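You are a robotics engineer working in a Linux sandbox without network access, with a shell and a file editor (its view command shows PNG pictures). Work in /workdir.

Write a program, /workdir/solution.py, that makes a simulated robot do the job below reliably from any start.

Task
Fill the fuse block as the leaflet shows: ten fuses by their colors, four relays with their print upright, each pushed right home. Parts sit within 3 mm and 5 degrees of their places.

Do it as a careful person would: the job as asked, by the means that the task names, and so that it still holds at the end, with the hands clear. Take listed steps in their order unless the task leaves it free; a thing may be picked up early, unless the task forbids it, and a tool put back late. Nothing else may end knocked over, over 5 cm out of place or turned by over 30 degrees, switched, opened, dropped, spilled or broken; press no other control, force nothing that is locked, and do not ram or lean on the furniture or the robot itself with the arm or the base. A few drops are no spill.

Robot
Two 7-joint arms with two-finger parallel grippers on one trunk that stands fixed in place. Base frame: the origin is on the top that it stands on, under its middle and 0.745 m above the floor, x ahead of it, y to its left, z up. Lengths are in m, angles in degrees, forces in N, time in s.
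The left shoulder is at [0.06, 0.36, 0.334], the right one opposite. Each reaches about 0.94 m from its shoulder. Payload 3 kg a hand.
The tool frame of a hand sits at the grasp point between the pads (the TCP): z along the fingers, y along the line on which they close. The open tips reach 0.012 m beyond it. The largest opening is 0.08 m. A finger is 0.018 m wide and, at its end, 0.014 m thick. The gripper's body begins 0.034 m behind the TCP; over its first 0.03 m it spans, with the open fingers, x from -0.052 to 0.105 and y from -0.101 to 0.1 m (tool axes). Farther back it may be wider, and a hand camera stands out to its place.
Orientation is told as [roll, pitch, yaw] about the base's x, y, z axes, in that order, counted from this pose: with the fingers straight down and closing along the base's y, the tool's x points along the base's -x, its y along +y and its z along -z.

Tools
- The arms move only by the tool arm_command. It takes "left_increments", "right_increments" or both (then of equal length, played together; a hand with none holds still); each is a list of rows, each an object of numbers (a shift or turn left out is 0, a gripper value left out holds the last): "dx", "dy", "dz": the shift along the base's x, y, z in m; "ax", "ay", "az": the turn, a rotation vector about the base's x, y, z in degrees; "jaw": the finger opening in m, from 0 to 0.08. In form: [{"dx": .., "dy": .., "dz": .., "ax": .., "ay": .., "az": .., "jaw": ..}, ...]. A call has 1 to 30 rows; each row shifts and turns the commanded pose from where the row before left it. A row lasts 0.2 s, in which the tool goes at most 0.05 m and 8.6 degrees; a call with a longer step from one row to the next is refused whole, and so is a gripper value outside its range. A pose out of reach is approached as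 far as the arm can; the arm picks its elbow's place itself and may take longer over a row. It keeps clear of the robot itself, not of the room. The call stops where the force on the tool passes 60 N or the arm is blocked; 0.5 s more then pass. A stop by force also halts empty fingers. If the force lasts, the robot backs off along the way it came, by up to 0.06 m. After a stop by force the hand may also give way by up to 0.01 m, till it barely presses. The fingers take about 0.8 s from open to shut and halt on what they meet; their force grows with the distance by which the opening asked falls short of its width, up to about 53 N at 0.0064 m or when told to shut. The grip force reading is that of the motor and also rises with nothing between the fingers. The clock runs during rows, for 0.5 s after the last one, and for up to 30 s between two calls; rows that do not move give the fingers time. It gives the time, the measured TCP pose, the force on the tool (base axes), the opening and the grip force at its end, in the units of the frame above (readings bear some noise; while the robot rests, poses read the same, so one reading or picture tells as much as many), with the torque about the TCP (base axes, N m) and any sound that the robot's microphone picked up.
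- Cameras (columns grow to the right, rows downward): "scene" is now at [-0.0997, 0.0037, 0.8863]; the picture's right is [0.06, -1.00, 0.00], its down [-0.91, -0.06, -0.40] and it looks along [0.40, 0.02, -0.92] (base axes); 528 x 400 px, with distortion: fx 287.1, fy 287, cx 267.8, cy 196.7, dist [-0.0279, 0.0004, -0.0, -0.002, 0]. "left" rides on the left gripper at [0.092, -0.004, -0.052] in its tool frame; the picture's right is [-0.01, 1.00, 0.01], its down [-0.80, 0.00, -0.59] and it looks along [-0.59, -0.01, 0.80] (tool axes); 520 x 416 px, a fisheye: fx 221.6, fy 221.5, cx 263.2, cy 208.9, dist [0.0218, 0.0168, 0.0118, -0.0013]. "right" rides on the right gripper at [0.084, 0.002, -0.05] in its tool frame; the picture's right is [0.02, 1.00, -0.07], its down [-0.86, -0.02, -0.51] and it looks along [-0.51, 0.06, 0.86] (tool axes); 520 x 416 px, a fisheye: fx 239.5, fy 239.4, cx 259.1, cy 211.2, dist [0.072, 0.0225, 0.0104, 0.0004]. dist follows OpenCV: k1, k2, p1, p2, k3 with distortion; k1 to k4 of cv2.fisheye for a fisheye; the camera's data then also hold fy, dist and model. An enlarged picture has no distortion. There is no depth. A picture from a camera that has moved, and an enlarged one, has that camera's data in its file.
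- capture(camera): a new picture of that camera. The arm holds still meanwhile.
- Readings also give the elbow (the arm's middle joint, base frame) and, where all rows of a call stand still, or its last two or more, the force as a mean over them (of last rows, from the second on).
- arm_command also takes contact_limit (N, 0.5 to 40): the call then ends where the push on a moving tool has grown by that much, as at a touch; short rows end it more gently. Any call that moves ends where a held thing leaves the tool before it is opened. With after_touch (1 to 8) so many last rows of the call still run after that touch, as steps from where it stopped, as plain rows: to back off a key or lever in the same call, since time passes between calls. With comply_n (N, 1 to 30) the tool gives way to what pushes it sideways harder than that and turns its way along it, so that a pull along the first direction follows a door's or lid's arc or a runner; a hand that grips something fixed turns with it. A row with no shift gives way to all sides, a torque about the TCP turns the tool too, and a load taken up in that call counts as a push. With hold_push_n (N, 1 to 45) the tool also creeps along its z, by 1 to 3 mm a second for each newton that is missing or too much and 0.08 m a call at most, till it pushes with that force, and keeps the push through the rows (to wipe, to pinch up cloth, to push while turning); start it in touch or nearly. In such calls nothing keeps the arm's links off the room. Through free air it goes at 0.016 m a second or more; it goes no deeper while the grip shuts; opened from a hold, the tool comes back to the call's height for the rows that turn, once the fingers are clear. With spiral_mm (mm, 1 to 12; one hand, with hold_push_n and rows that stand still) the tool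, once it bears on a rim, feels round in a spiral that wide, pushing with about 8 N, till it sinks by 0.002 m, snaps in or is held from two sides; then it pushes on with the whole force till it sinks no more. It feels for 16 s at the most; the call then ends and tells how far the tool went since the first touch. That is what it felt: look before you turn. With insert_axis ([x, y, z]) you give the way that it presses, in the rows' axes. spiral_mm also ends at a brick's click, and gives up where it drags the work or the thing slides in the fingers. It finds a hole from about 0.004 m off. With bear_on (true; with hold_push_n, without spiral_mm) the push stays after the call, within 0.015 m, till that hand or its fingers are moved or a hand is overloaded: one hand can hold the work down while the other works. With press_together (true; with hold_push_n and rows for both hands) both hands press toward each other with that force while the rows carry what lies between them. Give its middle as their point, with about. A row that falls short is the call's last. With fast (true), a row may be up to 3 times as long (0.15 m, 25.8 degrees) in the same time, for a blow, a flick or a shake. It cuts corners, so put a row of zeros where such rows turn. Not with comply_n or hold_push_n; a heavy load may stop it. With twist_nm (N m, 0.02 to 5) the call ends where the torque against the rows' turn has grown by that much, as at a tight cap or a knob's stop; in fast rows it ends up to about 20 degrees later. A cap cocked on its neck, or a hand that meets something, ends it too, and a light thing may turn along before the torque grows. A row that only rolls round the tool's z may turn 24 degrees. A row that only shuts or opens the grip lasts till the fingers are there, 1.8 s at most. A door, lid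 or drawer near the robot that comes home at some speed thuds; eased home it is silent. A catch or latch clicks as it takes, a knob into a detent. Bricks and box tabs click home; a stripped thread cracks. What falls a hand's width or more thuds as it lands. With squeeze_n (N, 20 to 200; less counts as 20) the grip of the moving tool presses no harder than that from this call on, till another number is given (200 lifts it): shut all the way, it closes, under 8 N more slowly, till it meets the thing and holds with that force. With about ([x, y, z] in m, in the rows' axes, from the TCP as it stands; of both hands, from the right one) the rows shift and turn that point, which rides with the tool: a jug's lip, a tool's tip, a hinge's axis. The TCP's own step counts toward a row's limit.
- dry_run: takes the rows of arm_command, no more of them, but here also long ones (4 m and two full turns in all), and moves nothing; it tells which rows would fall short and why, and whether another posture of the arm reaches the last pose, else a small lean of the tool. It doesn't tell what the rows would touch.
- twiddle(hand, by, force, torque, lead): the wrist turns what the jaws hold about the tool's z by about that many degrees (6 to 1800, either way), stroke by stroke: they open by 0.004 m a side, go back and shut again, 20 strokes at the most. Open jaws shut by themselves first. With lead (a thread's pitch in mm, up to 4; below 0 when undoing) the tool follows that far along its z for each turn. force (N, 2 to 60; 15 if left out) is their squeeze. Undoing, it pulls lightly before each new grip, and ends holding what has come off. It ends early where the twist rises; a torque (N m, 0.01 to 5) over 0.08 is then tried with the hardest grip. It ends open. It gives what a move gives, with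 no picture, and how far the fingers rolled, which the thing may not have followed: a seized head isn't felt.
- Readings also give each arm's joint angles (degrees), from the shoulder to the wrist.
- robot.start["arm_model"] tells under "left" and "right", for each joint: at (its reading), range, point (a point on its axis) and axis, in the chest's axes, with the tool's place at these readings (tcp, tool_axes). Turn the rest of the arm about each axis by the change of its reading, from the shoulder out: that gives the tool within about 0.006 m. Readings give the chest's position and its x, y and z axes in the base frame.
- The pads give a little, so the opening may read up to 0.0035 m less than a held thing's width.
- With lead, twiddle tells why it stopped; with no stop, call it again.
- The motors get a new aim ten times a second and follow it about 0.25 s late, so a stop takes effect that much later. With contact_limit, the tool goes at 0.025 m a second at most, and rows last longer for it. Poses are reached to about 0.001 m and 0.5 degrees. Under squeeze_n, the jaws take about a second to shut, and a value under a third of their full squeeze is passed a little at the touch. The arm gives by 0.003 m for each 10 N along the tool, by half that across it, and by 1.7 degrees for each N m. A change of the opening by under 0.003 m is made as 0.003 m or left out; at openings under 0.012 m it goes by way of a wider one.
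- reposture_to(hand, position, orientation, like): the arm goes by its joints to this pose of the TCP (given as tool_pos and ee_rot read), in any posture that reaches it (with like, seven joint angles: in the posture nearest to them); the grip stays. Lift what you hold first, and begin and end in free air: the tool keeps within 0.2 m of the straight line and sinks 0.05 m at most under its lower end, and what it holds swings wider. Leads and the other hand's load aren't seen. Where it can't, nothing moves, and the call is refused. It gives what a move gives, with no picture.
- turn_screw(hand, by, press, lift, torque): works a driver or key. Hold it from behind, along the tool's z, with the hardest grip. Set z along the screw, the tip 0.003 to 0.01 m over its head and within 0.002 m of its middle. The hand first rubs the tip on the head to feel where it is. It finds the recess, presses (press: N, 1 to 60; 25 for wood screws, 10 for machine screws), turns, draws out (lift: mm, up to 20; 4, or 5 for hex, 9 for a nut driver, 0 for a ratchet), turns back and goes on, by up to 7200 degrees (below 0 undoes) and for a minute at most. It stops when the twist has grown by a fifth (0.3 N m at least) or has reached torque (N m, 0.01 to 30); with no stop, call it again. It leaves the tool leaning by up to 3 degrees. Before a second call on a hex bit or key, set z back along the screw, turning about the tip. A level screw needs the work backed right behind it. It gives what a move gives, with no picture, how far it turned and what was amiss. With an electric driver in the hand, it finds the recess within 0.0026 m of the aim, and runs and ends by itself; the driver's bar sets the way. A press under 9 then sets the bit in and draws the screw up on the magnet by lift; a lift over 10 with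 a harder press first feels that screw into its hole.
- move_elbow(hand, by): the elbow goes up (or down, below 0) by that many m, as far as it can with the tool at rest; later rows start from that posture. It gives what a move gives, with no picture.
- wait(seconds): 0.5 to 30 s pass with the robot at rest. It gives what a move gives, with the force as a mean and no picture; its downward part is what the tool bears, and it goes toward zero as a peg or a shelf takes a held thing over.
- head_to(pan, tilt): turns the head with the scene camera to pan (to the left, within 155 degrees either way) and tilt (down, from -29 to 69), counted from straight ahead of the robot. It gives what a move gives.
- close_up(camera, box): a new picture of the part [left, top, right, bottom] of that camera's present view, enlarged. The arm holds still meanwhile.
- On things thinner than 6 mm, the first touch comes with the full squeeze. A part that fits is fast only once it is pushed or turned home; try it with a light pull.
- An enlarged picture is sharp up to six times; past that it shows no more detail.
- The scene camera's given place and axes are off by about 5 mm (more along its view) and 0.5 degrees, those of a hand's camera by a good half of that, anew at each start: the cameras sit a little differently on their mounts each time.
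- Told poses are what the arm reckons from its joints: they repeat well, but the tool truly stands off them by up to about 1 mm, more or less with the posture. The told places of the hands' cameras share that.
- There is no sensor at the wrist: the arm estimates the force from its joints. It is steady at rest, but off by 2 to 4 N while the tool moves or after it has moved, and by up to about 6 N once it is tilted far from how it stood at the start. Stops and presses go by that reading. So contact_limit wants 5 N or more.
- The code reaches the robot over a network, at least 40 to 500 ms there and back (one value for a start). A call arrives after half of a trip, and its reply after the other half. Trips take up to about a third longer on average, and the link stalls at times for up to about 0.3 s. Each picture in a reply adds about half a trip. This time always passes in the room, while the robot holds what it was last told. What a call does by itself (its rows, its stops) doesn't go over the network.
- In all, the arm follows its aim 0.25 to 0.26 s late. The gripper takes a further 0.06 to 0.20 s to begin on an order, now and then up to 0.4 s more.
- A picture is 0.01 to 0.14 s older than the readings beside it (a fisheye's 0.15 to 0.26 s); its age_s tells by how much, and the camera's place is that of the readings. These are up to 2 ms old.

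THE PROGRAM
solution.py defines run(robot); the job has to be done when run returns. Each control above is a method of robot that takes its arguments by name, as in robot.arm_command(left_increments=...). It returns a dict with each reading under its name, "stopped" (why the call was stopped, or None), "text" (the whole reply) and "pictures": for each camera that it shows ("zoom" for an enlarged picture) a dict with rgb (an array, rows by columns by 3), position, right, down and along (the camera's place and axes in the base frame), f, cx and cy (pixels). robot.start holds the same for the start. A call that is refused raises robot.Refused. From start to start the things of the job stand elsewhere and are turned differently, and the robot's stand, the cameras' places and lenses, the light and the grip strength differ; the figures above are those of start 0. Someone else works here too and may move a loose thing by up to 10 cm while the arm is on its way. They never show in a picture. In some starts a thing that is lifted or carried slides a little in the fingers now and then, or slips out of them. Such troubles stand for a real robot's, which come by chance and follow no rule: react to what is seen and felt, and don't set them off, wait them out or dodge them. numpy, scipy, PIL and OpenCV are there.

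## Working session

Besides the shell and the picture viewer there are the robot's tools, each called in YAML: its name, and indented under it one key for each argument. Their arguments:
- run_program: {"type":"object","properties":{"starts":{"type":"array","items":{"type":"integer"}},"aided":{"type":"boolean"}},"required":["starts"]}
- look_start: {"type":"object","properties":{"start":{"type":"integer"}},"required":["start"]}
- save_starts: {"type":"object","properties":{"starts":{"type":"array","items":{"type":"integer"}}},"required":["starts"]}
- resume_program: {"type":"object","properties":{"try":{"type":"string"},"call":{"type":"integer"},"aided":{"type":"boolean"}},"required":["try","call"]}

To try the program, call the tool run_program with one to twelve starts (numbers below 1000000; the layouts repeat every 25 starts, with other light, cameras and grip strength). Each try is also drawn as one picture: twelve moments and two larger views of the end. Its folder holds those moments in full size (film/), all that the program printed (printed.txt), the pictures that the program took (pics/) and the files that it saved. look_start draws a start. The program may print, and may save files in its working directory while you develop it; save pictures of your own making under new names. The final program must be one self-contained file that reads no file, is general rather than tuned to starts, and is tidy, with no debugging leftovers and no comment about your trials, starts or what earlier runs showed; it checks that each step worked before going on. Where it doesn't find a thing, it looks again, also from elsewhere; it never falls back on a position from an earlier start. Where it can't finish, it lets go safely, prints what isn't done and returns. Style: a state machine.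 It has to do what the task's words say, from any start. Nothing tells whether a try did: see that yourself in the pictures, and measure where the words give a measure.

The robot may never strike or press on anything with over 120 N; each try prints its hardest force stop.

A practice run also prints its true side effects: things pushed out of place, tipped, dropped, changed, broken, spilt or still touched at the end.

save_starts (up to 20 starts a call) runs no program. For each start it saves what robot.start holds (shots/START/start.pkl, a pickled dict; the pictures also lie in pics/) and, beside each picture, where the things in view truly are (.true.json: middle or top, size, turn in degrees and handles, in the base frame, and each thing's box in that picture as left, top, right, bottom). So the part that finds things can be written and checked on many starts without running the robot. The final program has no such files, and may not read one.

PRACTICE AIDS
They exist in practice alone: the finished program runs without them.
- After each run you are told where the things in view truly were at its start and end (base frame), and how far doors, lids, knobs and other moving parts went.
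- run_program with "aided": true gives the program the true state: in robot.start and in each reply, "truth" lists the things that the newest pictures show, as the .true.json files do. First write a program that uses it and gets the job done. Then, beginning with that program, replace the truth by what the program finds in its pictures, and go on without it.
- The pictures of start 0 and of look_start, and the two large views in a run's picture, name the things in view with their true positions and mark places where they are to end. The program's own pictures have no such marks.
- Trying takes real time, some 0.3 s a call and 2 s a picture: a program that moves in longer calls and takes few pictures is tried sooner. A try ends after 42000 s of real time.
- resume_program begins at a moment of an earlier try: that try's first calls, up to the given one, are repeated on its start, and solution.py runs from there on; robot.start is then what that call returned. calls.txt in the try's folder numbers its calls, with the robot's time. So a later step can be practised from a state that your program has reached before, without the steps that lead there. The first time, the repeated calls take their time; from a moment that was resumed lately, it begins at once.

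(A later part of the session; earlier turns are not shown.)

```bash
cd /workdir; cat dev/src/d_rig.py
```

```text
# ---------------------------------------------------------------- the robot

PARKED = {hand: Pose([0.3, 0.62 * SIDE[hand], 0.36], hand_axes(0)) for hand in HANDS}
LIGHT_PUSH, SEATING_PUSH, FIRM_PUSH = 20, 36, 50  # N


def rows_between(start, target, step, jaw=None):
    distance, angle = start.gap(target)
    count = int(np.clip(np.ceil(max(distance / step, angle / 7)), 1, 30))
    change = np.r_[target.p - start.p, rotvec(target.R @ start.R.T)] / count
    row = dict(zip(("dx", "dy", "dz", "ax", "ay", "az"), change.tolist()))
    if jaw is not None:
        row["jaw"] = float(jaw)
    return [row] * count


def winding_way(start, goal, clear, aims):
    """Grow a tree of clear ways from either end toward each of the aims. Where the trees meet, return the way, shortened."""
    trees = [[[start]], [[goal]]]
    for aim in aims:
        for tree, other in (trees, trees[::-1]):
            way = min(tree, key=lambda way: np.linalg.norm(way[-1] - aim))
            steps = (way[-1] + share * (aim - way[-1]) for share in (1, 0.5, 0.25, 0.1))
            if (via := next((step for step in steps if clear([way[-1], step])), None)) is None:
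                continue
            tree.append(way + [via])
            rest = min(other, key=lambda way: np.linalg.norm(way[-1] - via))
            if clear([via, rest[-1]]):
                way, kept = (tree[-1] + rest[::-1])[::1 if tree is trees[0] else -1], [0]
                while kept[-1] < len(way) - 1:
                    kept.append(max(i for i in range(kept[-1] + 1, len(way)) if i == kept[-1] + 1 or clear([way[kept[-1]], way[i]])))
                return [way[i] for i in kept]
    return None


class Rig:
    """Moves the arms clear of each other and of the known obstacles, and takes pictures."""

    def __init__(self, robot):
        self.robot = robot
        self.now = start = robot.start
        chest = Pose(start["chest position"], np.array(start["chest axes"]).T)
        self.chain = {h: Chain(start["arm_model"][h], chest) for h in HANDS}
        self.mount = {h: Mount(start["pictures"][h], self.pose(h)) for h in HANDS}
        self.aim = {h: self.pose(h) for h in HANDS}
        self.obstacles, self.bulky = list(TRUNK), []
        self.floor = 0.1
        self.snaps = 0
        self.dead_ends = {h: [] for h in HANDS}
        self.trail = {h: [] for h in HANDS}
        self.random = np.random.default_rng(0)
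        self.parked = {h: self.postures(h, [[PARKED[h]]])[0][1] for h in HANDS}

    def call(self, name, **arguments):
        try:
            reply = getattr(self.robot, name)(**arguments)
        except self.robot.Refused as refusal:
            raise NoWay(f"{name} was refused: {refusal}") from refusal
        if "left_tool_pos" in reply:
            self.now = reply
        for line in reply["text"].splitlines():
            self.snaps += line.startswith("heard") and ("snap" in line or "click" in line)
            if "leant on" in line:
                print("Warning:", line)
        return reply

    def pose(self, hand):
        roll, pitch, yaw = self.now[hand + "_ee_rot"]
        return Pose(self.now[hand + "_tool_pos"], hand_axes(yaw, pitch, roll))

    def joints(self, hand):
        return np.array(self.now[hand + "_joint angles"], float)

    def opening(self, hand):
        return self.now[hand + "_opening"]

    def capture(self, hand):
        return Picture(self.call("capture", camera=hand)["pictures"][hand], self.mount[hand])

    def zoom(self, hand, points):
        """An enlarged picture that holds these points."""
        mount = self.mount[hand]
        size = np.array(mount.lens.rgb.shape[1::-1])
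        uv = mount.lens.pixels(points, self.pose(hand) @ mount.told @ mount.error)
        low = np.clip(uv.min(0), 0, size - 24)
        high = np.clip(uv.max(0), low + 24, size)
        reply = self.call("close_up", camera=hand, box=[int(v) for v in (*low, *high)])
        return Picture(reply["pictures"]["zoom"], mount)

    def slide(self, hand, target, step=0.03, jaw=None, **options):
        """Move the tool in a straight line, by step a row."""
        reply = self.call("arm_command", **{hand + "_increments": rows_between(self.aim[hand], target, step, jaw)}, **options)
        distance, angle = self.pose(hand).gap(target)
        arrived = not reply["stopped"] and "hold_push_n" not in options and distance < 4 * MM and angle < 2
        self.aim[hand] = target if arrived else self.pose(hand)
        return arrived

    def move(self, hand, target, step=0.03, jaw=None):
        """Slide the tool, and see that it arrives."""
        for _ in range(2):
            if self.slide(hand, target, step, jaw):
                return
            if self.now["stopped"]:
                raise Trouble(self.now["stopped"])
        raise NoWay(f"the {hand} hand falls short")

    def jaw(self, hand, width, squeeze=200):
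        self.call("arm_command", **{hand + "_increments": [{"jaw": float(width)}, {}]}, squeeze_n=squeeze)

    def nudge(self, hand, *steps):
        """Shift the aim by these steps, a row each, whether or not the tool can follow, and let the arm settle."""
        rows = [row for step in steps for row in rows_between(Pose(), Pose(step), 1)]
        reply = self.call("arm_command", **{hand + "_increments": rows + [{}, {}]})
        self.aim[hand] = self.pose(hand) if reply["stopped"] else self.aim[hand].shifted(sum(steps))

    def push(self, hand, force):
        """Press down till a part snaps home or the push has reached force, and ease off. Returns the arm's flex for each newton.

        The arm flexes sideways under the push, which would jam the part, so each step gives way to that load."""
        rest, load, snaps = np.array(self.now[hand + "_ft_force"]) * [1, 1, 0], np.zeros(3), self.snaps
        for _ in range(round(0.45 * force)):
            self.nudge(hand, np.r_[0.2 * load[:2], -2] * MM)
            load = self.now[hand + "_ft_force"] - rest
            if self.now["stopped"] or self.snaps > snaps or load[2] > force:
                break
        flex = (self.aim[hand].p - self.pose(hand).p) / max(load[2], force)
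        self.slide(hand, self.pose(hand), 5 * MM)
        return np.clip(flex / MM, [-0.2, -0.2, -0.5], [0.2, 0.2, -0.25]) * MM

    def pulse(self, hand, flex):
        """Push on a part for an instant at a time, each time a little harder. Returns whether it gave way."""
        height, snaps, touch, back = self.pose(hand).p[2], self.snaps, 8, -0.04 * unit(flex)
        self.nudge(hand, touch * flex)
        for force in range(LIGHT_PUSH + 6, 70, 2):
            down = (force - touch) * flex
            self.nudge(hand, down, back, *[(6 * MM * UP - down - back) / 2] * 2, *[-2 * MM * UP] * 3)
            if self.snaps > snaps or self.pose(hand).p[2] < height - MM:
                return True
            if self.now["stopped"]:
                break
        return False

    def work_in(self, hand):
        """Push on a part that would land hard, till it snaps home.

        A stiff seat gives way all at once, and an arm that is flexed by a steady push would then strike the part down.
        So what a light push doesn't do is done by pulses, from which the hand is already backing off at that moment."""
        snaps = self.snaps
        for _ in range(4):
            flex = self.push(hand, LIGHT_PUSH)
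            if self.snaps > snaps or not self.pulse(hand, flex):
                break

    def has_play(self, hand):
        """Whether the tool follows a small move to either side, as it can't while it holds a part whose pins are in."""
        across, places = self.pose(hand).R[:, 1], []
        for step in (3, -6, 3):
            self.nudge(hand, step * MM * across)
            places.append(self.pose(hand).p @ across)
        log('PLAY %.1f' % ((places[0] - places[1]) / MM))  # DEV
        return places[0] - places[1] > 2.3 * MM

    def clearance(self, hand, q, floor, other=None, travelling=True):
        """For postures q: the least distance to the obstacles, the other arm and, for the hand, the height floor.

        When it isn't travelling, the gripper may be near things: the planner checks that with a finer model."""
        chain, mate = self.chain[hand], self.chain[OTHER[hand]]
        balls = chain.balls(q)
        moving = chain.link >= 3
        coarse = moving & (travelling | (chain.radius > 0.04))
        mate_balls = mate.balls(self.joints(OTHER[hand]) if other is None else other)
        mate_radius = mate.radius + 0.06 * (mate.link == 2) + (0.06 if travelling else 0.025) * (mate.link == 0)
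        lowest = np.where(chain.link == 7, floor, max(floor, self.floor - 0.04)) + chain.radius
        gaps = [chain.own_gap(balls) - (0.03 if travelling else 0.015),
                ball_gap(balls[:, moving], chain.radius[moving], mate_balls, mate_radius),
                (balls[:, moving, 2] - lowest[moving]).min(1)]
        gaps += [(box.distance(balls[:, coarse]) - chain.radius[coarse]).min(1) for box in self.obstacles + self.bulky]
        return np.min(gaps, 0)

    def postures(self, hand, routes, other=None, floor=-1.0):
        """For each route (a few poses in a row) the cost and the best posture at its first pose; cost inf if none."""
        chain = self.chain[hand]
        seeds = np.array([np.vstack([self.joints(hand), chain.seeds(route[-1].p)]) for route in routes])
        owner = np.repeat(np.arange(len(routes)), seeds.shape[1])
        q = seeds.reshape(-1, 7)
        cost = np.zeros(len(q))
        for leg in range(-1, -len(routes[0]) - 1, -1):
            before = q
            q, good = chain.solve(np.array([r[leg].p for r in routes])[owner],
                                  np.array([r[leg].R for r in routes])[owner], q, straight=leg < -1)
            travelling = leg == -len(routes[0])
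            if travelling:
                good &= (q[:, 3] < 160) | (q[:, 2] > -60)
            swing = abs(q - before).max(1) * (leg < -1)
            good &= swing < 75
            q, owner, cost, swing = q[good], owner[good], cost[good], swing[good]
            if not len(q):
                break
            gap = self.clearance(hand, q, floor, other, travelling)
            room = np.minimum(q - chain.low - JOINT_MARGIN[0], chain.high - JOINT_MARGIN[1] - q)
            strain = (np.clip(1 - room / 20, 0, 1) ** 2).sum(1) + 2 * np.clip(1 - gap / 0.04, 0, 1) ** 2
            strain += (np.maximum(swing - 20, 0) / 40) ** 2
            cost = np.maximum(cost, np.where(gap > 0.008, strain, np.inf))
        cost = cost + (q[:, 2] / 110) ** 2 + (q[:, 4] / 170) ** 2 + abs(q - self.joints(hand)).max(1, initial=0) / 400
        cost = cost + sum(5.0 * (abs(q - posture).max(1) < 20) for posture in self.dead_ends[hand])
        best = [(np.inf, None)] * len(routes)
        for index in np.argsort(-cost):
            if np.isfinite(cost[index]):
                best[owner[index]] = (float(cost[index]), q[index])
        return best

    def path(self, hand, goal):
        """Postures from the present one to goal, with clear straight lines between them."""
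        chain, start = self.chain[hand], self.joints(hand)
        low, high = chain.low + JOINT_MARGIN[0], chain.high - JOINT_MARGIN[1]
        ends = np.minimum(self.clearance(hand, np.array([start, goal]), self.floor - 0.015), 0.015) - 0.003

        def clear(way):
            q = np.vstack([np.linspace(a, b, int(abs(b - a).max() / 2.5) + 2) for a, b in zip(way, way[1:])])
            need = np.minimum(ends[0] + abs(q - start).max(1) / 4000, ends[1] + abs(q - goal).max(1) / 4000)
            return (self.clearance(hand, q, self.floor - 0.015) > np.minimum(need, 0.012)).all()

        if clear([start, goal]):
            return [start, goal]
        for spread, shares in itertools.product((8, 16, 30, 50), ([0.5], [0.2, 0.8])):
            middle = start + np.array(shares)[:, None] * (goal - start)
            vias = np.clip(middle + self.random.normal(0, spread, (150, len(shares), 7)), low, high)
            gap = self.clearance(hand, vias.reshape(-1, 7), self.floor).reshape(150, -1).min(1)
            stray = np.linalg.norm(chain.tools(vias.reshape(-1, 7))[0].reshape(150, -1, 3) - chain.tools(middle)[0], axis=-1).max(1)
            for index in np.argsort(0.15 * stray - np.minimum(gap, 0.06))[:25]:
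                if gap[index] > 0.012 and stray[index] < 0.35 and clear([start, *vias[index], goal]):
                    return [start, *vias[index], goal]
        aims = self.random.uniform(np.minimum(start, goal) - 45, np.maximum(start, goal) + 45, (500, 7))
        if way := winding_way(start, goal, clear, [*self.trail[hand][::-1], *np.clip(aims, low, high)]):
            return way
        raise NoWay(f"the {hand} arm has no clear way")

    def leg(self, hand, a, b, end=None):
        """Go from posture a to b, in halves unless the way is short and nearly straight. end is the tool's exact pose at b."""
        tips, axes = self.chain[hand].tools(np.linspace(a, b, 11))
        end = end or Pose(tips[-1], axes[-1])
        bulge = np.linalg.norm(tips - np.linspace(tips[0], tips[-1], 11), axis=1).max()
        swing = abs(b - a).max()
        if swing < 120 and bulge < 0.12 and tips[:, 2].min() > min(tips[0, 2], tips[-1, 2]) - 0.03:
            with suppress(NoWay):
                return self.reposture(hand, end, b)
            if swing < 15:
                self.move(hand, end)
                if abs(self.joints(hand) - b).max() > 15:
                    raise NoWay(f"the {hand} arm strays from its way")
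                return
        self.leg(hand, a, (a + b) / 2)
        self.leg(hand, (a + b) / 2, b, end)

    def reposture(self, hand, pose, posture):
        angles, before = Rotation.from_matrix(pose.R @ FINGERS_DOWN).as_euler("xyz", degrees=True), self.joints(hand)
        reply = self.call("reposture_to", hand=hand, position=pose.p.tolist(), orientation=angles.tolist(),
                          like=posture.tolist())
        self.trail[hand] = self.trail[hand][-30:] + [before]
        distance, angle = self.pose(hand).gap(pose)
        if reply["stopped"] or distance > 6 * MM or angle > 3:
            self.aim[hand] = self.pose(hand)
            self.dead_ends[hand].append(posture)
            raise Trouble(f"the {hand} arm stopped on its way: {reply['stopped']}")
        self.aim[hand] = pose

    def travel(self, hand, target, posture=None):
        """Go to a pose through free air, by the joints."""
        if posture is None:
            posture = self.postures(hand, [[target]])[0][1]
        if posture is None:
            raise NoWay(f"the {hand} arm can't reach its place")
        way = self.path(hand, posture)
        for a, b in zip(way, way[1:]):
            self.leg(hand, a, b, target if b is posture else None)

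    def approach(self, hand, route, posture):
        """Travel to the start of a route, in a posture from which the robot itself expects to get along it and back."""
        poses = route + route[-2::-1]
        there_and_back = [row for a, b in zip(poses, poses[1:]) for row in rows_between(a, b, 0.05)]
        for _ in range(3):
            self.travel(hand, route[0], posture)
            if "fall short" not in self.call("dry_run", **{hand + "_increments": there_and_back})["text"]:
                return
            self.dead_ends[hand].append(posture)
            posture = self.postures(hand, [route])[0][1]
            if posture is None:
                break
        raise NoWay(f"the {hand} arm would fall short")

    def park(self, hand):
        if self.pose(hand).gap(PARKED[hand])[0] > 0.01:
            self.travel(hand, PARKED[hand], self.parked[hand])

    def view(self, hand, eye, target, yaw):
        """Bring a hand's camera to eye, or as near as the arm allows, and point it at target."""
        home = unit((self.chain[hand].point[0] - eye) * [1, 1, 0])
        options = grid((0, 1, 2, 3, 4, -1, -2), (0, 1, 2), (0, 1, -1))
        poses = [self.mount[hand].tool_for(eye + 0.06 * (back * home + rise * UP), target, yaw + 25 * twist)
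                 for back, rise, twist in options]
        detour = abs(options).sum(1)
        order, choices = np.argsort(detour, kind="stable"), []
        for batch, enough in zip(np.split(order, [1, 6, 18]), (1.5, 2.5, 3.5, np.inf)):
            found = self.postures(hand, [[poses[i]] for i in batch], floor=self.floor - 0.03)
            choices += [(cost + detour[i], i, posture) for i, (cost, posture) in zip(batch, found)]
            choices.sort(key=lambda choice: choice[0])
            while choices and choices[0][0] < enough:
                _, index, posture = choices.pop(0)
                try:
                    return self.travel(hand, poses[index], posture)
                except NoWay:
                    pass
        raise NoWay(f"the {hand} camera can't get a view")
```

```bash
cd /workdir; cat dev/src/j_job.py
```

```text
# ---------------------------------------------------------------- the job

class State(Enum):
    FIND_LEAFLETS = auto()
    FIND_BLOCK = auto()
    READ_LEAFLET = auto()
    SURVEY = auto()
    CHOOSE = auto()
    DRAG = auto()
    PICK = auto()
    LAY = auto()
    HAND_OVER = auto()
    INSERT = auto()
    PRESS = auto()
    INSPECT = auto()
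    RECOVER = auto()
    FINISH = auto()
    END = auto()


MOST_LOOKS, MOST_TRIES, MOST_PRESSES, MOST_RELEASES, MOST_TROUBLES, MOST_SECONDS = 4, 16, 3, 8, 60, 9000
BAD_PICTURE = ValueError, IndexError, cv2.error  # how the numerics fail on a picture that shows nothing of use
GENTLY = 20  # squeeze in N for a part that the fingers may meet askew


class Job:
    """The state machine. Each state is the method of that name, and returns the next state."""

    def __init__(self, robot):
        self.rig = Rig(robot)
        self.sheets = []
        self.scene = self.eyes = self.planner = None
        self.seat = self.aim_seat = self.part = self.plan = self.holder = self.grip = None
        self.looks = self.fumbles = self.troubles = 0

    def run(self):
        state = State.FIND_LEAFLETS
        while state is not State.END:
            log('==', state.name, self.seat or '')  # DEV
            try:
                state = getattr(self, state.name.lower())()
            except (Trouble, *BAD_PICTURE) as trouble:
                print(f"{state.name}: {trouble}")
                log('TROUBLE', state.name, trouble)  # DEV
                state = self.after_trouble(state)
            if state in (State.SURVEY, State.CHOOSE) and self.rig.now["time_s"] > MOST_SECONDS:
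                state = State.FINISH

    def after_trouble(self, state):
        self.troubles += 1
        if state is State.FINISH:
            return State.END
        if state in (State.FIND_LEAFLETS, State.FIND_BLOCK, State.READ_LEAFLET):
            self.looks += 1
            return state if self.looks < 2 * MOST_LOOKS else State.FINISH
        return State.RECOVER if self.troubles < MOST_TROUBLES else State.FINISH

    def find_leaflets(self):
        """Look ahead from near the robot. The leaflets, and any wall that may stand behind them, bound the room to work in."""
        rig, pictures = self.rig, []
        for hand in HANDS:
            raised = rig.pose(hand).shifted(UP * (0.38 - rig.pose(hand).p[2]))
            rig.slide(hand, raised)
            rig.slide(hand, raised.shifted(EX * min(0, 0.44 - raised.p[0])))
        rig.obstacles, rig.floor = TRUNK + [wall(0.56 * EX), Box(Pose([0.85, 0, 0.14]), np.array([0.37, 1.5, 0.16]))], 0.2
        for hand in HANDS:
            rig.park(OTHER[hand])
            rig.travel(hand, Pose([0.4, SIDE[hand] * (0.2, 0.3, 0.12)[self.looks % 3], 0.42], hand_axes(0, -25)))
            pictures.append(rig.capture(hand))
        self.sheets = sorted(spot_sheets(pictures, -0.005), key=lambda sheet: sheet.pose.p[1])
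        if len(self.sheets) < (2 if self.looks < 2 else 1):
            raise Trouble("the leaflets weren't found")
        corners = np.vstack([sheet.part(0, 0, 1, 1) for sheet in self.sheets])
        walls = [wall(corners, yaw) for yaw in (-8, 0, 8)]
        rig.obstacles, rig.floor = TRUNK + [sheet.box for sheet in self.sheets] + walls, TRAVEL_HEIGHT
        self.looks = 0
        return State.FIND_BLOCK

    def find_block(self):
        """Find the block, and calibrate both cameras on its slots."""
        rig, sightings = self.rig, []
        places = [sheet.pose.p[1] + shift for sheet in self.sheets for shift in (-0.05, -0.2, 0.1)]
        eye = np.array([0.38, places[self.looks % len(places)], 0.45])
        rig.park("left")
        rig.view("right", eye, eye - UP, 0)
        block = spot_block(rig.capture("right"))
        picture = rig.zoom("right", block.at(BLOCK_MIDDLE * [1, 1, 0] + grid((-0.19, 0.19), (-0.13, 0.13), [0])))
        block, slots, _ = match_slots(picture, block, 0.07)
        if len(slots) < 10:
            raise Trouble("the block wasn't found")
        for hand in ("right", "left"):
            rig.park(OTHER[hand])
            centre, whites = block.at(SLOT_MIDDLES.mean(0)), []
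            for azimuth, tilt, yaw, distance in ((90, 40, 0, 0.2), (-90, 40, 0, 0.2), (0, 0, 0, 0.42),
                                                 (180, 25, 90, 0.2), (180, 15, 160, 0.25)):
                with suppress(NoWay):
                    rig.view(hand, orbit(centre, azimuth, tilt, distance), centre, -SIDE[hand] * yaw)
                    picture = rig.zoom(hand, block.at(SLOT_MIDDLES * 1.15))
                    _, slots, pixels = match_slots(picture, block)
                    if len(slots) >= 20:
                        sightings.append((picture, slots, pixels))
                        whites.append(white_of_print(picture, block))
            if len(whites) < 2:
                raise Trouble(f"the {hand} camera doesn't make out the block's slots")
            rig.mount[hand].white = np.mean(whites, 0)
            block, misfit = calibrate(sightings, block, list(rig.mount.values()))
            log('CAL', len(whites), block.pose.p.round(4), block.table, block.scale, misfit, [(m.error.p.round(4), rotvec(m.error.R).round(2)) for m in rig.mount.values()])  # DEV
            if misfit > MM:
                raise Trouble("the views of the block don't agree")
        # Furniture may stand beside the table, so the arms don't swing far out either.
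        rig.obstacles += [wall(np.array([block.pose.p + 0.75 * side * EY, 0.82 * side * EY]), 90 * side) for side in (1, -1)]
        self.scene = Scene(block, self.sheets)
        self.eyes, self.planner, self.looks = Eyes(rig, self.scene), Planner(rig, self.scene), 0
        return State.READ_LEAFLET

    def read_leaflet(self):
        rig = self.rig
        sheets = sorted(self.sheets, key=lambda sheet: abs(sheet.pose.p[1] - self.scene.block.pose.p[1]))
        sheet = sheets[self.looks // 3 % len(sheets)]
        hand = "right" if sheet.pose.p[1] < 0 else "left"
        eye = sheet.part(0, 0, 1, 1).mean(0) + 0.36 * unit(sheet.pose.R @ [(0, 0.3, -0.3)[self.looks % 3], 0, 1] + 0.3 * UP)
        rig.park(OTHER[hand])
        rig.view(hand, eye, sheet.part(0, 0, 1, 0.4).mean(0), heading(sheet.pose.R[:, 0]) + 90)
        seats = read_plan(rig.zoom(hand, sheet.part(*PLAN_PANEL)), sheet)
        self.scene.seats, self.looks = read_steps(rig.zoom(hand, sheet.part(0, 0, 1.05, 1)), sheet, seats), 0
        log('SEATS', [(str(s)[:8], s.step) for s in self.scene.seats])  # DEV
        return State.SURVEY

    def survey(self):
        self.eyes.survey(self.looks)
        self.looks += 1
        if not self.scene.complete(surely=self.looks < 2) and self.looks < MOST_LOOKS:
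            return State.SURVEY
        self.looks = 0
        return State.CHOOSE

    def choose(self):
        """Take the next seat in the leaflet's order and plan for its part. Parts that the block would shut in are moved first."""
        scene, matches = self.scene, self.scene.matches()
        seats = [seat for seat in scene.seats if seat in matches and seat.tries < MOST_TRIES]
        if not seats:
            return State.INSPECT
        later = [] if any(seat.filled for seat in scene.seats) else seats[1:]
        early = next((seat for seat in later if seat.tries < 5 and self.planner.cramped(matches[seat])), None)
        self.seat = early or seats[0]
        self.seat.tries += 1
        self.part, self.plan = self.planner.fetch(matches[self.seat], None if early else self.seat)
        log('PLAN', self.seat, 'early' * bool(early), self.plan.job, self.plan.hand, '%.1f' % self.plan.cost, self.part.pose.p.round(3), np.round(self.plan.shift, 3))  # DEV
        if not self.plan:
            self.seat.tries += 2
            scene.remove(self.part)
            raise Trouble(f"there is no way to get the part for {self.seat}")
        return State.PICK if self.plan.grip else State.DRAG

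    def go_above(self, plan):
        self.planner.failed.append(plan)
        self.rig.park(OTHER[plan.hand])
        self.rig.approach(plan.hand, plan.route(), plan.posture)
        self.rig.move(plan.hand, above(plan.tool), jaw=None if self.holder else plan.opening)

    def go_to_part(self):
        """Go above the chosen part and look at it. Returns the plan's tool pose, corrected, or None if the part isn't there."""
        planned = self.part.pose
        self.go_above(self.plan)
        if self.eyes.confirm(self.plan.hand, self.part):
            return self.part.pose @ planned.inverse() @ self.plan.tool
        return None

    def lower(self, hand, tool, careful=0.045, step=4 * MM):
        """Go straight down, the last part by feel. Returns how far short of the pose the hand stopped."""
        rig = self.rig
        if rig.pose(hand).p[2] > tool.p[2] + careful:
            rig.move(hand, tool.shifted(careful * UP), 0.02)
        arrived = rig.slide(hand, tool, step, contact_limit=9)
        if not (arrived or rig.now["stopped"] or rig.now[hand + "_ft_force"][2] > 5):
            raise NoWay(f"the {hand} hand can't get down there")
        return rig.pose(hand).p[2] - tool.p[2]

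    def rise(self, hand):
        """Go up to travelling height, as far as the arm allows. An arm that is too near itself for that unfolds a little."""
        rig = self.rig
        for _ in range(3):
            target = above(rig.aim[hand])
            if rig.aim[hand].gap(target)[0] < MM or rig.slide(hand, target, 0.015):
                break
            outward = unit((rig.aim[hand].p - rig.chain[hand].point[0]) * [1, 1, 0])
            rig.slide(hand, rig.aim[hand].shifted(0.012 * (outward + UP)), 6 * MM)
        if rig.aim[hand].gap(entry(hand, rig.aim[hand]))[0] > MM:
            rig.slide(hand, entry(hand, rig.aim[hand]))

    def holds(self, hand, grip):
        return abs(self.rig.opening(hand) + MM - grip_width(self.part.shape, grip)) < 3.5 * MM

    def let_go(self, hand, opening):
        """Open the fingers, dip them so that the table strips off a part that clings, lift them and feel that they are empty."""
        rig, low = self.rig, self.rig.aim[hand]
        for _ in range(MOST_RELEASES):
            rig.jaw(hand, opening)
            self.holder = None
            rig.slide(hand, rig.aim[hand].shifted(-6 * MM * UP), MM, contact_limit=6)
            rig.move(hand, low.shifted(0.05 * UP), 0.015)
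            rig.jaw(hand, 0, GENTLY)
            if rig.opening(hand) < 3 * MM:
                return
            self.lower(hand, low)
        raise Trouble(f"the {self.part.shape.name} clings to the fingers")

    def look_again(self, hand, pose):
        """Take the hand away, and see how the part lies that should be at pose now."""
        self.scene.remove(self.part)
        self.rise(hand)
        part = self.eyes.study(self.part.shape, pose)
        self.scene.add(part)
        return State.CHOOSE if part and self.scene.sure(part) and self.scene.complete() else State.SURVEY

    def missed(self):
        """The chosen part wasn't where it had been seen."""
        self.scene.misses.append(self.part.pose.p)
        return self.look_again(self.plan.hand, self.part.pose)

    def bumped(self):
        """The fingers came down on something. The other hand, or the hand turned round, would fare no better."""
        self.planner.failed += [replace(self.plan, hand=hand, tool=self.plan.tool @ Pose(R=turn(UP, half)))
                                for hand in HANDS for half in (0, 180)]
        return self.look_again(self.plan.hand, self.part.pose)

    def drag(self):
        """Draw a part along the table, out of a tight place."""
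        rig, plan, hand = self.rig, self.plan, self.plan.hand
        tool, reach = self.go_to_part(), (0 if plan.job == "pinch" else 6 * MM)
        if not tool:
            return self.missed()
        if abs(self.lower(hand, tool.shifted(-reach * UP)) - reach) > 4 * MM:
            return self.bumped()
        self.scene.remove(self.part)
        if plan.job == "pinch":
            rig.jaw(hand, 0, GENTLY)
            rig.slide(hand, rig.aim[hand].shifted(plan.shift + 2 * MM * UP), 4 * MM, contact_limit=15)
            self.let_go(hand, plan.opening)
        else:
            rig.slide(hand, rig.aim[hand].shifted(plan.shift), 3 * MM, hold_push_n=8, insert_axis=[0, 0, -1])
        return self.look_again(hand, plan.goal)

    def pick(self):
        rig, hand, grip = self.rig, self.plan.hand, self.plan.grip
        tool = self.go_to_part()
        if not tool:
            return self.missed()
        if self.lower(hand, tool) > 2 * MM:
            return self.bumped()
        rig.jaw(hand, 0)
        if abs(grip.R[2, 1]) > 0.9:
            # Taken by its length, the part may have one pad between its pins.
            middle = np.clip(self.part.shape.half[2] - (rig.opening(hand) + MM) / 2, grip.p[2], 0)
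            grip = Pose([*grip.p[:2], middle], grip.R)
        if not self.holds(hand, grip):
            self.let_go(hand, self.plan.opening)
            return self.missed()
        self.aim_seat = self.scene.seat_for(self.part)
        self.scene.remove(self.part)
        self.holder, self.grip, self.fumbles = hand, grip, 0
        self.rise(hand)
        self.look_at_grip()
        return self.onward()

    def onward(self):
        use = grip_use(self.part.shape, self.grip) if self.plan.job == "fit" else "move"
        return {"insert": State.INSERT, "give": State.HAND_OVER, "move": State.LAY}[use]

    def look_at_grip(self, hands=None):
        """See how the part sits in the fingers, and which way up its print is."""
        part, tool = self.part, self.rig.pose(self.holder)
        if not self.holds(self.holder, self.grip):
            raise Trouble(f"the {part.shape.name} has left the fingers")
        middle = (tool @ self.grip.inverse()).backed(5 * MM).p
        pictures = [self.eyes.close_up(hand, middle, 0.045) for hand in hands or [self.holder]]
        self.grip = self.eyes.grip_seen(self.holder, part.shape, self.grip, pictures)
        if part.shape.name == "relay" and (upright := upright_print(pictures, part.shape, tool @ self.grip.inverse())):
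            self.grip, part.print_read = upright.inverse() @ tool, True

    def lay(self):
        hand = self.holder
        plan = self.planner.laying(hand, self.grip, self.part, self.aim_seat)
        if not plan:
            raise Trouble(f"there is no place to lay the {self.part.shape.name}")
        self.go_above(plan)
        if self.lower(hand, plan.tool, 0.035) > 7 * MM:
            raise Trouble("something lies where the part was to go")
        self.let_go(hand, plan.opening)
        self.planner.failed.pop()
        if self.aim_seat:
            self.aim_seat.layings += 1
        return self.look_again(hand, plan.goal)

    def hand_over(self):
        """The other hand takes the part by its top."""
        rig, shape, giver, taker = self.rig, self.part.shape, self.holder, OTHER[self.holder]
        giving, taking = self.planner.meeting(giver, shape, self.grip)
        log('MEET %.1f %.1f' % (giving.cost, taking.cost), taking.tool.p)  # DEV
        rig.travel(giver, giving.tool, giving.posture)
        rig.travel(taker, taking.tool.backed(0.09), taking.posture)
        rig.move(taker, taking.tool.backed(0.035), jaw=0.045)
        self.look_at_grip(HANDS)
        if grip_use(shape, self.grip) != "give":
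            raise Trouble(f"the {shape.name} has slid in the fingers")
        grip = taking_grip(shape, self.grip)
        tool = rig.pose(giver) @ self.grip.inverse() @ grip
        rig.move(taker, tool.backed(0.02), 0.01)
        rig.slide(taker, tool, 4 * MM, contact_limit=10)
        if rig.pose(taker).gap(tool)[0] > 3 * MM:
            raise Trouble("the hands met too soon")
        rig.jaw(taker, 0)
        if not self.holds(taker, grip):
            raise Trouble(f"the {taker} hand missed the {shape.name}")
        self.holder, self.grip = taker, grip
        rig.jaw(giver, 0.045)
        rig.move(giver, rig.aim[giver].backed(0.09))
        return State.INSERT

    def insert(self):
        """Feel the pins into their slots, and push the part in till it stands firm."""
        rig, hand, part, seat = self.rig, self.holder, self.part, self.seat
        plan = self.planner.insertion(hand, self.grip, seat, part)
        if not plan or (part.shape.name == "relay" and not part.print_read):
            return State.LAY
        self.go_above(plan)
        pins, snaps = part.shape.pin_length, rig.snaps
        for spiral in (4, 3, 6):
            rig.move(hand, (plan.goal @ self.grip).shifted((pins + 0.03) * UP), 0.015)
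            self.look_at_grip()
            if grip_use(part.shape, self.grip) != "insert":
                raise Trouble(f"the {part.shape.name} has slid in the fingers")
            tool = plan.goal @ self.grip
            if self.lower(hand, tool.shifted((pins + 2 * MM) * UP)) > 2 * MM:
                raise Trouble(f"something is in the way over {seat}")
            rig.slide(hand, tool, 2 * MM, contact_limit=6)
            rig.slide(hand, rig.aim[hand], hold_push_n=14, spiral_mm=spiral, insert_axis=[0, 0, -1])
            log('ENTERED %.1f' % ((pins - rig.pose(hand).p[2] + tool.p[2]) / MM))  # DEV
            if rig.snaps > snaps or rig.pose(hand).p[2] - tool.p[2] < pins - 2.2 * MM:
                break
        else:
            raise Trouble(f"the {part.shape.name} won't go into its seat")
        if rig.snaps == snaps:
            rig.push(hand, LIGHT_PUSH)
        log('INSERTED', rig.snaps > snaps, ((rig.pose(hand).p - tool.p) @ tool.R / MM).round(1))  # DEV
        if rig.snaps == snaps and rig.has_play(hand):
            print(f"INSERT: the pins aren't in their slots, so the {part.shape.name} is laid down and taken anew")
            self.rise(hand)
            self.look_at_grip()
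            return State.LAY
        rig.jaw(hand, plan.opening)
        self.holder, seat.filled, seat.snapped, seat.presses = None, True, rig.snaps > snaps, 0
        self.planner.forget()
        self.rise(hand)
        return State.PRESS

    def press(self):
        """Feel with the shut fingertips that the part stands in its seat, and press it right home."""
        rig, seat = self.rig, self.seat
        seat.presses += 1
        plan = self.planner.pressing(seat)
        if not plan:
            raise Trouble(f"{seat} can't be reached")
        self.go_above(plan)
        snaps, beyond = rig.snaps, 7 * MM
        height = self.lower(plan.hand, plan.tool.shifted(-beyond * UP), 0.04, 2 * MM) - beyond
        log('TOP %.1f' % (height / MM))  # DEV
        seat.snapped |= rig.snaps > snaps
        seat.filled = seat.snapped or -beyond / 2 < height < self.scene.shapes[seat.kind].pin_length - 2 * MM
        if seat.filled and not seat.snapped:
            if seat.kind == "relay" and height > 1.5 * MM:
                rig.work_in(plan.hand)
            if rig.snaps == snaps:
                rig.push(plan.hand, FIRM_PUSH)
            seat.snapped = rig.snaps > snaps
        if seat.snapped:
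            # A part can snap while it still stands a little high or askew.
            rig.push(plan.hand, SEATING_PUSH)
        self.rise(plan.hand)
        self.planner.forget()
        if not seat.filled:
            raise Trouble(f"{seat} doesn't stand in its seat")
        return State.CHOOSE if seat.snapped else State.INSPECT

    def inspect(self):
        """Look whether each part that was put in is there and right home. One that stays jammed is to be taken anew."""
        scene, proud = self.scene, []
        for side in (-1, 1):
            seats = [seat for seat in scene.seats if seat.filled and SEATS[seat.kind][seat.number][0] * side > 0]
            pictures = self.eyes.views_of(scene.block.at([0.056 * side, 0.028, 0.03]), reach=0.09) if seats else []
            for seat in seats:
                height, may_press = self.eyes.standing_out(seat, pictures), seat.presses < MOST_PRESSES
                seat.home = height < 2.5 * MM
                seat.filled = height < scene.shapes[seat.kind].pin_length - 1.5 * MM and (seat.home or seat.snapped or may_press)
                if not seat.filled:
                    raise Trouble(f"{seat} isn't in its seat")
                if may_press and not (seat.home and seat.snapped):
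                    proud.append(seat)
        if proud:
            self.seat = proud[0]
            return State.PRESS
        return State.CHOOSE if any(seat.tries < MOST_TRIES for seat in scene.matches()) else State.FINISH

    def recover(self):
        """Get both hands up and apart. With a part in hand try once more, then lay it down; look for a part that is lost."""
        rig = self.rig
        if self.holder and not self.holds(self.holder, self.grip):
            self.holder = None
        for hand in sorted(HANDS, key=lambda hand: hand == self.holder):
            rig.aim[hand] = rig.pose(hand)
            if hand != self.holder and rig.now[hand + "_finger_force"] > 10:
                rig.jaw(hand, min(rig.opening(hand) + 8 * MM, 0.08))
            if hand != self.holder and rig.pose(hand).gap(rig.pose(OTHER[hand]))[0] < 0.1:
                rig.move(hand, rig.aim[hand].backed(0.07))
            self.rise(hand)
        if self.holder:
            self.fumbles += 1
            return self.onward() if self.fumbles < 2 else State.LAY
        if self.seat and self.seat.filled and not (self.seat.snapped or self.seat.home) and self.seat.presses < MOST_PRESSES:
            return State.PRESS
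        return State.CHOOSE if self.scene.complete(surely=True) else State.SURVEY

    def finish(self):
        """Let go, clear the hands and tell what isn't done."""
        rig = self.rig
        with suppress(Trouble):
            if self.holder:
                self.lower(self.holder, Pose([*rig.pose(self.holder).p[:2], 0], rig.pose(self.holder).R), 0.12)
                rig.jaw(self.holder, 0.05)
        for hand in HANDS:
            with suppress(Trouble):
                self.rise(hand)
                rig.park(hand)
        if not self.scene or not self.scene.seats:
            print("Not done: nothing was put in, as the block or its leaflet wasn't made out.")
        elif missing := [str(seat) for seat in self.scene.seats if not (seat.filled and seat.home)]:
            print("Not done:", "; ".join(missing))
        else:
            print("Done: all fuses and relays are right home.")
        return State.END


def run(robot):
    Job(robot).run()
```

```bash
cd /workdir; cat dev/kfit.py; cat dev/x_jab.py; sed -n 1,110p dev/src/b_arm.py
```

```text
"""fit joint compliances from logged fingertip pushes"""
from lib import *
import re
from scipy.optimize import nnls
st=pickle.load(open('/workdir/shots/0/start.pkl','rb')); chest=Pose(st["chest position"], np.array(st["chest axes"]).T)
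CH={h[0]:Chain(st['arm_model'][h],chest) for h in HANDS}
def jac(h,q):
    c=CH[h]; R,t=c._links(np.array([q],float)); tip=R[0,7]@c.tool.p+t[0,7]
    ax=np.einsum("jab,jb->ja",R[0,:7],c.axis); pt=np.einsum("jab,jb->ja",R[0,:7],c.point)+t[0,:7]
    return np.cross(ax,tip-pt),np.cross(ax,tip-0.012*UP-pt),unit((tip-c.point[0])*[1,1,0])
D=[]
for d in sorted(sum((glob.glob(f'/workdir/runs/{a}*') for a in ('044','054','060','061')),[])):
    on=False;seq=[];pt=0
    for l in open(d+'/log.txt'):
        if l.startswith('=='): on=False
        if l.startswith('TOP'): on=True; seq=[last]
        m=re.match(r'\s+#(\d+) (\S+) (\S+) (\w) (\[.*?\]) (\[.*?\]) (\S+) (\[.*?\]) (\[.*?\])(.*)',l)
        if not m: continue
        last=(np.array(eval(m[5]))*1e3,np.array(eval(m[8])),eval(m[9]),m[4]); dt=float(m[2])-pt; pt=float(m[2])
        if not on: continue
        if dt>2.2 or 'limit' in m[10]: on=False; continue
        if len(seq)>1 and last[1][2]<seq[-1][1][2]-8 and 'snap' not in m[10]:
            if seq[-1][1][2]>20:
                rest=seq[0][1]*[1,1,0]; aim=seq[0][0]+np.r_[0.2*sum(s[1]-rest for s in seq[1:-1])[:2],-2*(len(seq)-1)]
                D.append((last[3],seq[-1][2],aim-seq[-1][0],seq[-1][1]-rest,d[-9:]))
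            seq=[last]
        else: seq.append(last)

A=[];b=[];X=[]
for h,q,fl,F,_ in D:
    J,Jt,rad=jac(h,q); A.append(np.c_[(J*(Jt@-F)[:,None]).T[:,:6],-F*[1,1,0],-F*[0,0,1]]); b.append(fl); tan=np.cross(UP,rad)
    X.append((q[3],F[2],fl@rad,fl@tan,fl[2],F@rad,F@tan,abs(q[2])>30 or abs(q[4])>60))
A,b,X=np.array(A),np.array(b),np.array(X); big=X[:,1]>34
c,_=nnls(A[big].reshape(-1,8),b[big].ravel()); print('stiffness',(1e3/np.maximum(c[:6],1e-2)).round(),c[6:],'resid',(b-A@c)[big].std(0))
L=[]
for h,q,fl,F,_ in D:
    J,Jt,rad=jac(h,q); C=(J[:6].T*c[:6])@Jt[:6]+np.diag(c[[6,6,7]]); f=C@-UP; L.append((f@rad/f[2],f@np.cross(UP,rad)/f[2],rad@np.linalg.inv(C)@rad))
L=np.array(L)
for odd in (0,1):
 for lo,hi in((60,115),(115,135),(135,150),(150,175)):
    m=big&(X[:,0]>=lo)&(X[:,0]<hi)&(X[:,7]==odd); s=X[m]
    if len(s): print(odd,lo,len(s),'lean %.2f+-%.2f Frad %.1f tan %.2f+-%.2f'%((s[:,2]/s[:,4]).mean(),(s[:,2]/s[:,4]).std(),s[:,5].mean(),(s[:,3]/s[:,4]).mean(),(s[:,3]/s[:,4]).std()),'model',L[m].mean(0).round(2),L[m].std(0).round(2))

import re
class R2(Rig):
    def __init__(s, robot):
        s.robot = robot; s.mount = {}; s.now = robot.start; s.aim = {h: s.pose(h) for h in HANDS}; s.snaps = 0; s.peak = 0; s.ev = ''
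    def call(s, name, **k):
        n = s.snaps; o = Rig.call(s, name, **k); s.peak = max([s.peak] + [int(x) for x in re.findall(r'limit at (\d+)', o['text'])])
        p = len(k.get('left_increments') or k.get('right_increments')) == 9 and 'contact_limit' not in k
        s.ev += ('P' if p else 'S') if s.snaps > n else 'p' if p else '.'
        return o
def run(robot):
    rig = R2(robot); h = min(HANDS, key=lambda h: rig.pose(h).p[2]); out = []; top = None; first = rig.aim[h]
    def pull():
        grip = top.shifted(-0.011 * UP)
        rig.slide(h, top.shifted(0.02 * UP), 0.01); rig.jaw(h, 0.038); rig.slide(h, grip, 4 * MM); rig.jaw(h, 0)
        for i in range(16):
            rig.nudge(h, 2 * MM * UP)
            if rig.pose(h).p[2] > grip.p[2] + 0.005: break
        rig.slide(h, grip.shifted(0.007 * UP), 4 * MM); rig.push(h, 17); rig.jaw(h, 0.038); rig.slide(h, top.shifted(0.02 * UP), 0.01)
        rig.jaw(h, 0); rig.slide(h, top, 2 * MM, contact_limit=9)
    for k in range(12):
        rig.ev, n = '', rig.snaps; rig.push_home(h); ev = rig.ev; z = rig.pose(h).p[2]
        if rig.snaps > n: rig.push(h, FIRM_PUSH)
        out.append('%s %.1f %.1f!%d' % (ev, z / MM, rig.pose(h).p[2] / MM, rig.peak)); log('== RESULT', out[-1])
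        if rig.peak > 85 or rig.snaps == n: break
        top = top or Pose([*first.p[:2], rig.pose(h).p[2]], first.R)
        pull()
    rig.slide(h, first.shifted(0.03 * UP), 0.01); _print(*out, sep='\n')


# ---------------------------------------------------------------- model of an arm

class Chain:
    """Kinematics of one arm, and balls that cover its links."""

    def __init__(self, model, chest):
        self.at = np.array(model["at"], float)
        self.low, self.high = np.array(model["range"], float).T
        self.point = chest(model["point"])
        self.axis = unit(model["axis"]) @ chest.R.T
        axes = Rotation.from_matrix(np.array(model["tool_axes"]).T).as_matrix()
        self.tool = chest @ Pose(model["tcp"], axes)
        self.skew = np.cross(np.eye(3)[None], self.axis[:, None])
        self.link, self.centre, self.radius = (np.array(column) for column in zip(*self._balls()))

    def _balls(self):
        P, A = self.point, self.axis
        upper = unit(P[2] - P[1])
        fore = A[4] * np.sign(A[4] @ (P[4] - P[3]))
        for z in np.arange(0.03, P[0][2] - 0.03, 0.04):
            yield 0, [P[0][0], P[0][1], z], 0.075 if z < 0.05 else 0.064
        for s in (-0.065, 0.0, 0.065):
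            yield 2, P[1] + s * A[1], 0.066
        for s in (0.07, 0.13, 0.19, 0.25):
            yield 3, P[1] + s * upper, 0.066
        for s in (-0.055, 0.0, 0.055):
            yield 4, P[3] + s * A[3], 0.062
        for s in (0.32, 0.27, 0.22):
            yield 5, P[4] - s * fore, 0.062
        for s, out in ((0.16, 0.05), (0.11, 0.07), (0.055, 0.075), (0.0, 0.075)):
            yield 5, P[4] - s * fore + out * A[5], 0.05
        yield 6, P[4], 0.056
        for z in (-0.24, -0.2, -0.16, -0.125):
            yield 7, self.tool([0, 0, z]), 0.048
        for y, z in itertools.product(np.linspace(-0.08, 0.08, 7), (-0.054, -0.085, -0.115)):
            yield 7, self.tool([0, y, z]), 0.026
        for x, z, r in ((0.094, -0.067, 0.022), (0.06, -0.08, 0.015), (-0.036, -0.062, 0.024)):
            yield 7, self.tool([x, 0, z]), r
        for y, z in itertools.product((-0.032, 0.0, 0.032), (-0.022, 0.0)):
            yield 7, self.tool([0, y, z]), 0.014

    def _links(self, q):
        """Each link's turn and shift away from the model's posture, for postures q (n, 7)."""
        angle = np.radians(q - self.at)[..., None, None]
        local = np.eye(3) + np.sin(angle) * self.skew + (1 - np.cos(angle)) * (self.skew @ self.skew)
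        R = np.empty((len(q), 8, 3, 3))
        t = np.zeros((len(q), 8, 3))
        R[:, 0] = np.eye(3)
        for j in range(7):
            R[:, j + 1] = R[:, j] @ local[:, j]
            t[:, j + 1] = t[:, j] + (R[:, j] - R[:, j + 1]) @ self.point[j]
        return R, t

    def tools(self, q):
        R, t = self._links(np.atleast_2d(q))
        return R[:, 7] @ self.tool.p + t[:, 7], R[:, 7] @ self.tool.R

    def balls(self, q):
        R, t = self._links(np.atleast_2d(q))
        return np.einsum("nbij,bj->nbi", R[:, self.link], self.centre) + t[:, self.link]

    def solve(self, p, R, q, straight=False):
        """Move postures q till the tool is at places p with axes R. Returns them and which got there.

        On the way the joints are eased off their limits, unless it is to be like the robot's own straight moves."""
        steps, stride, easing = (20, 5, 0.0) if straight else (45, 20, 0.2)
        q = np.array(q, float)
        low, high = self.low + JOINT_MARGIN[0], self.high - JOINT_MARGIN[1]
        for step in range(steps + 1):
            turns, shifts = self._links(q)
            tip = turns[:, 7] @ self.tool.p + shifts[:, 7]
            twist = Rotation.from_matrix(R @ (turns[:, 7] @ self.tool.R).transpose(0, 2, 1)).as_rotvec()
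            miss = np.hstack([p - tip, 0.25 * twist])
            there = np.linalg.norm(miss, axis=1) < 0.5 * MM
            if step == steps or (straight and there.all()):
                return q, there
            axis = np.einsum("njab,jb->nja", turns[:, :7], self.axis)
            point = np.einsum("njab,jb->nja", turns[:, :7], self.point) + shifts[:, :7]
            J = np.concatenate([np.cross(axis, tip[:, None] - point), 0.25 * axis], -1)
            ease = np.clip(low + 20 - q, 0, None) - np.clip(q - high + 20, 0, None)
            ease = np.radians(ease) * easing * (step < steps - 6)
            free = J * np.clip(np.minimum(q - low, high - q) / (2 if straight else 8), 0.02, 1)[..., None]
            rest = miss - np.einsum("nja,nj->na", J, ease)
            pull = np.linalg.solve(J.transpose(0, 2, 1) @ free + 2e-5 * np.eye(6), rest[..., None])
            dq = np.degrees((free @ pull)[..., 0] + ease)
            q = np.clip(q + dq * np.minimum(1, stride / (abs(dq).max(1, keepdims=True) + 1e-9)), low, high)

    def seeds(self, p):
        """Postures with the elbow and the wrist turned various ways, roughly facing p."""
        sense = np.sign(self.axis[0][2])
        facing = self.at[0] + sense * (heading(p - self.point[0]) - heading(self.axis[1]) + 90)
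        usual = [[facing + swing, lean, -swing, 130, 0, 50, roll]
                 for swing, lean in ((0, 0), (55, -25), (-55, -25), (55, 25), (-55, 25), (110, -25), (-110, -25))
                 for roll in (-150, -45, 60)]
        # Only with the forearm rolled over can the hand point straight down close to the arm's own foot.
        rolled = [[facing, 10, 0, 150, over, -20, roll] for over in (-145, 145) for roll in (-130, 40)]
        return np.array(usual + rolled)

    def own_gap(self, balls):
        """Least distance between links of this arm that can meet. The robot keeps its wrist farther from its shoulder."""
        link = self.link
        gaps = [ball_gap(balls[:, a], self.radius[a], balls[:, b], self.radius[b]) - more
                for a, b, more in ((link == 0, link >= 5, 0), (link == 2, link == 6, 0.04), (link <= 3, link == 7, 0))]
        return np.min(gaps, 0)


JOINT_MARGIN = np.array([[6, 6, 6, 34, 6, 2.5, 8], [6, 6, 6, 2.5, 6, 8, 8]], float)
```

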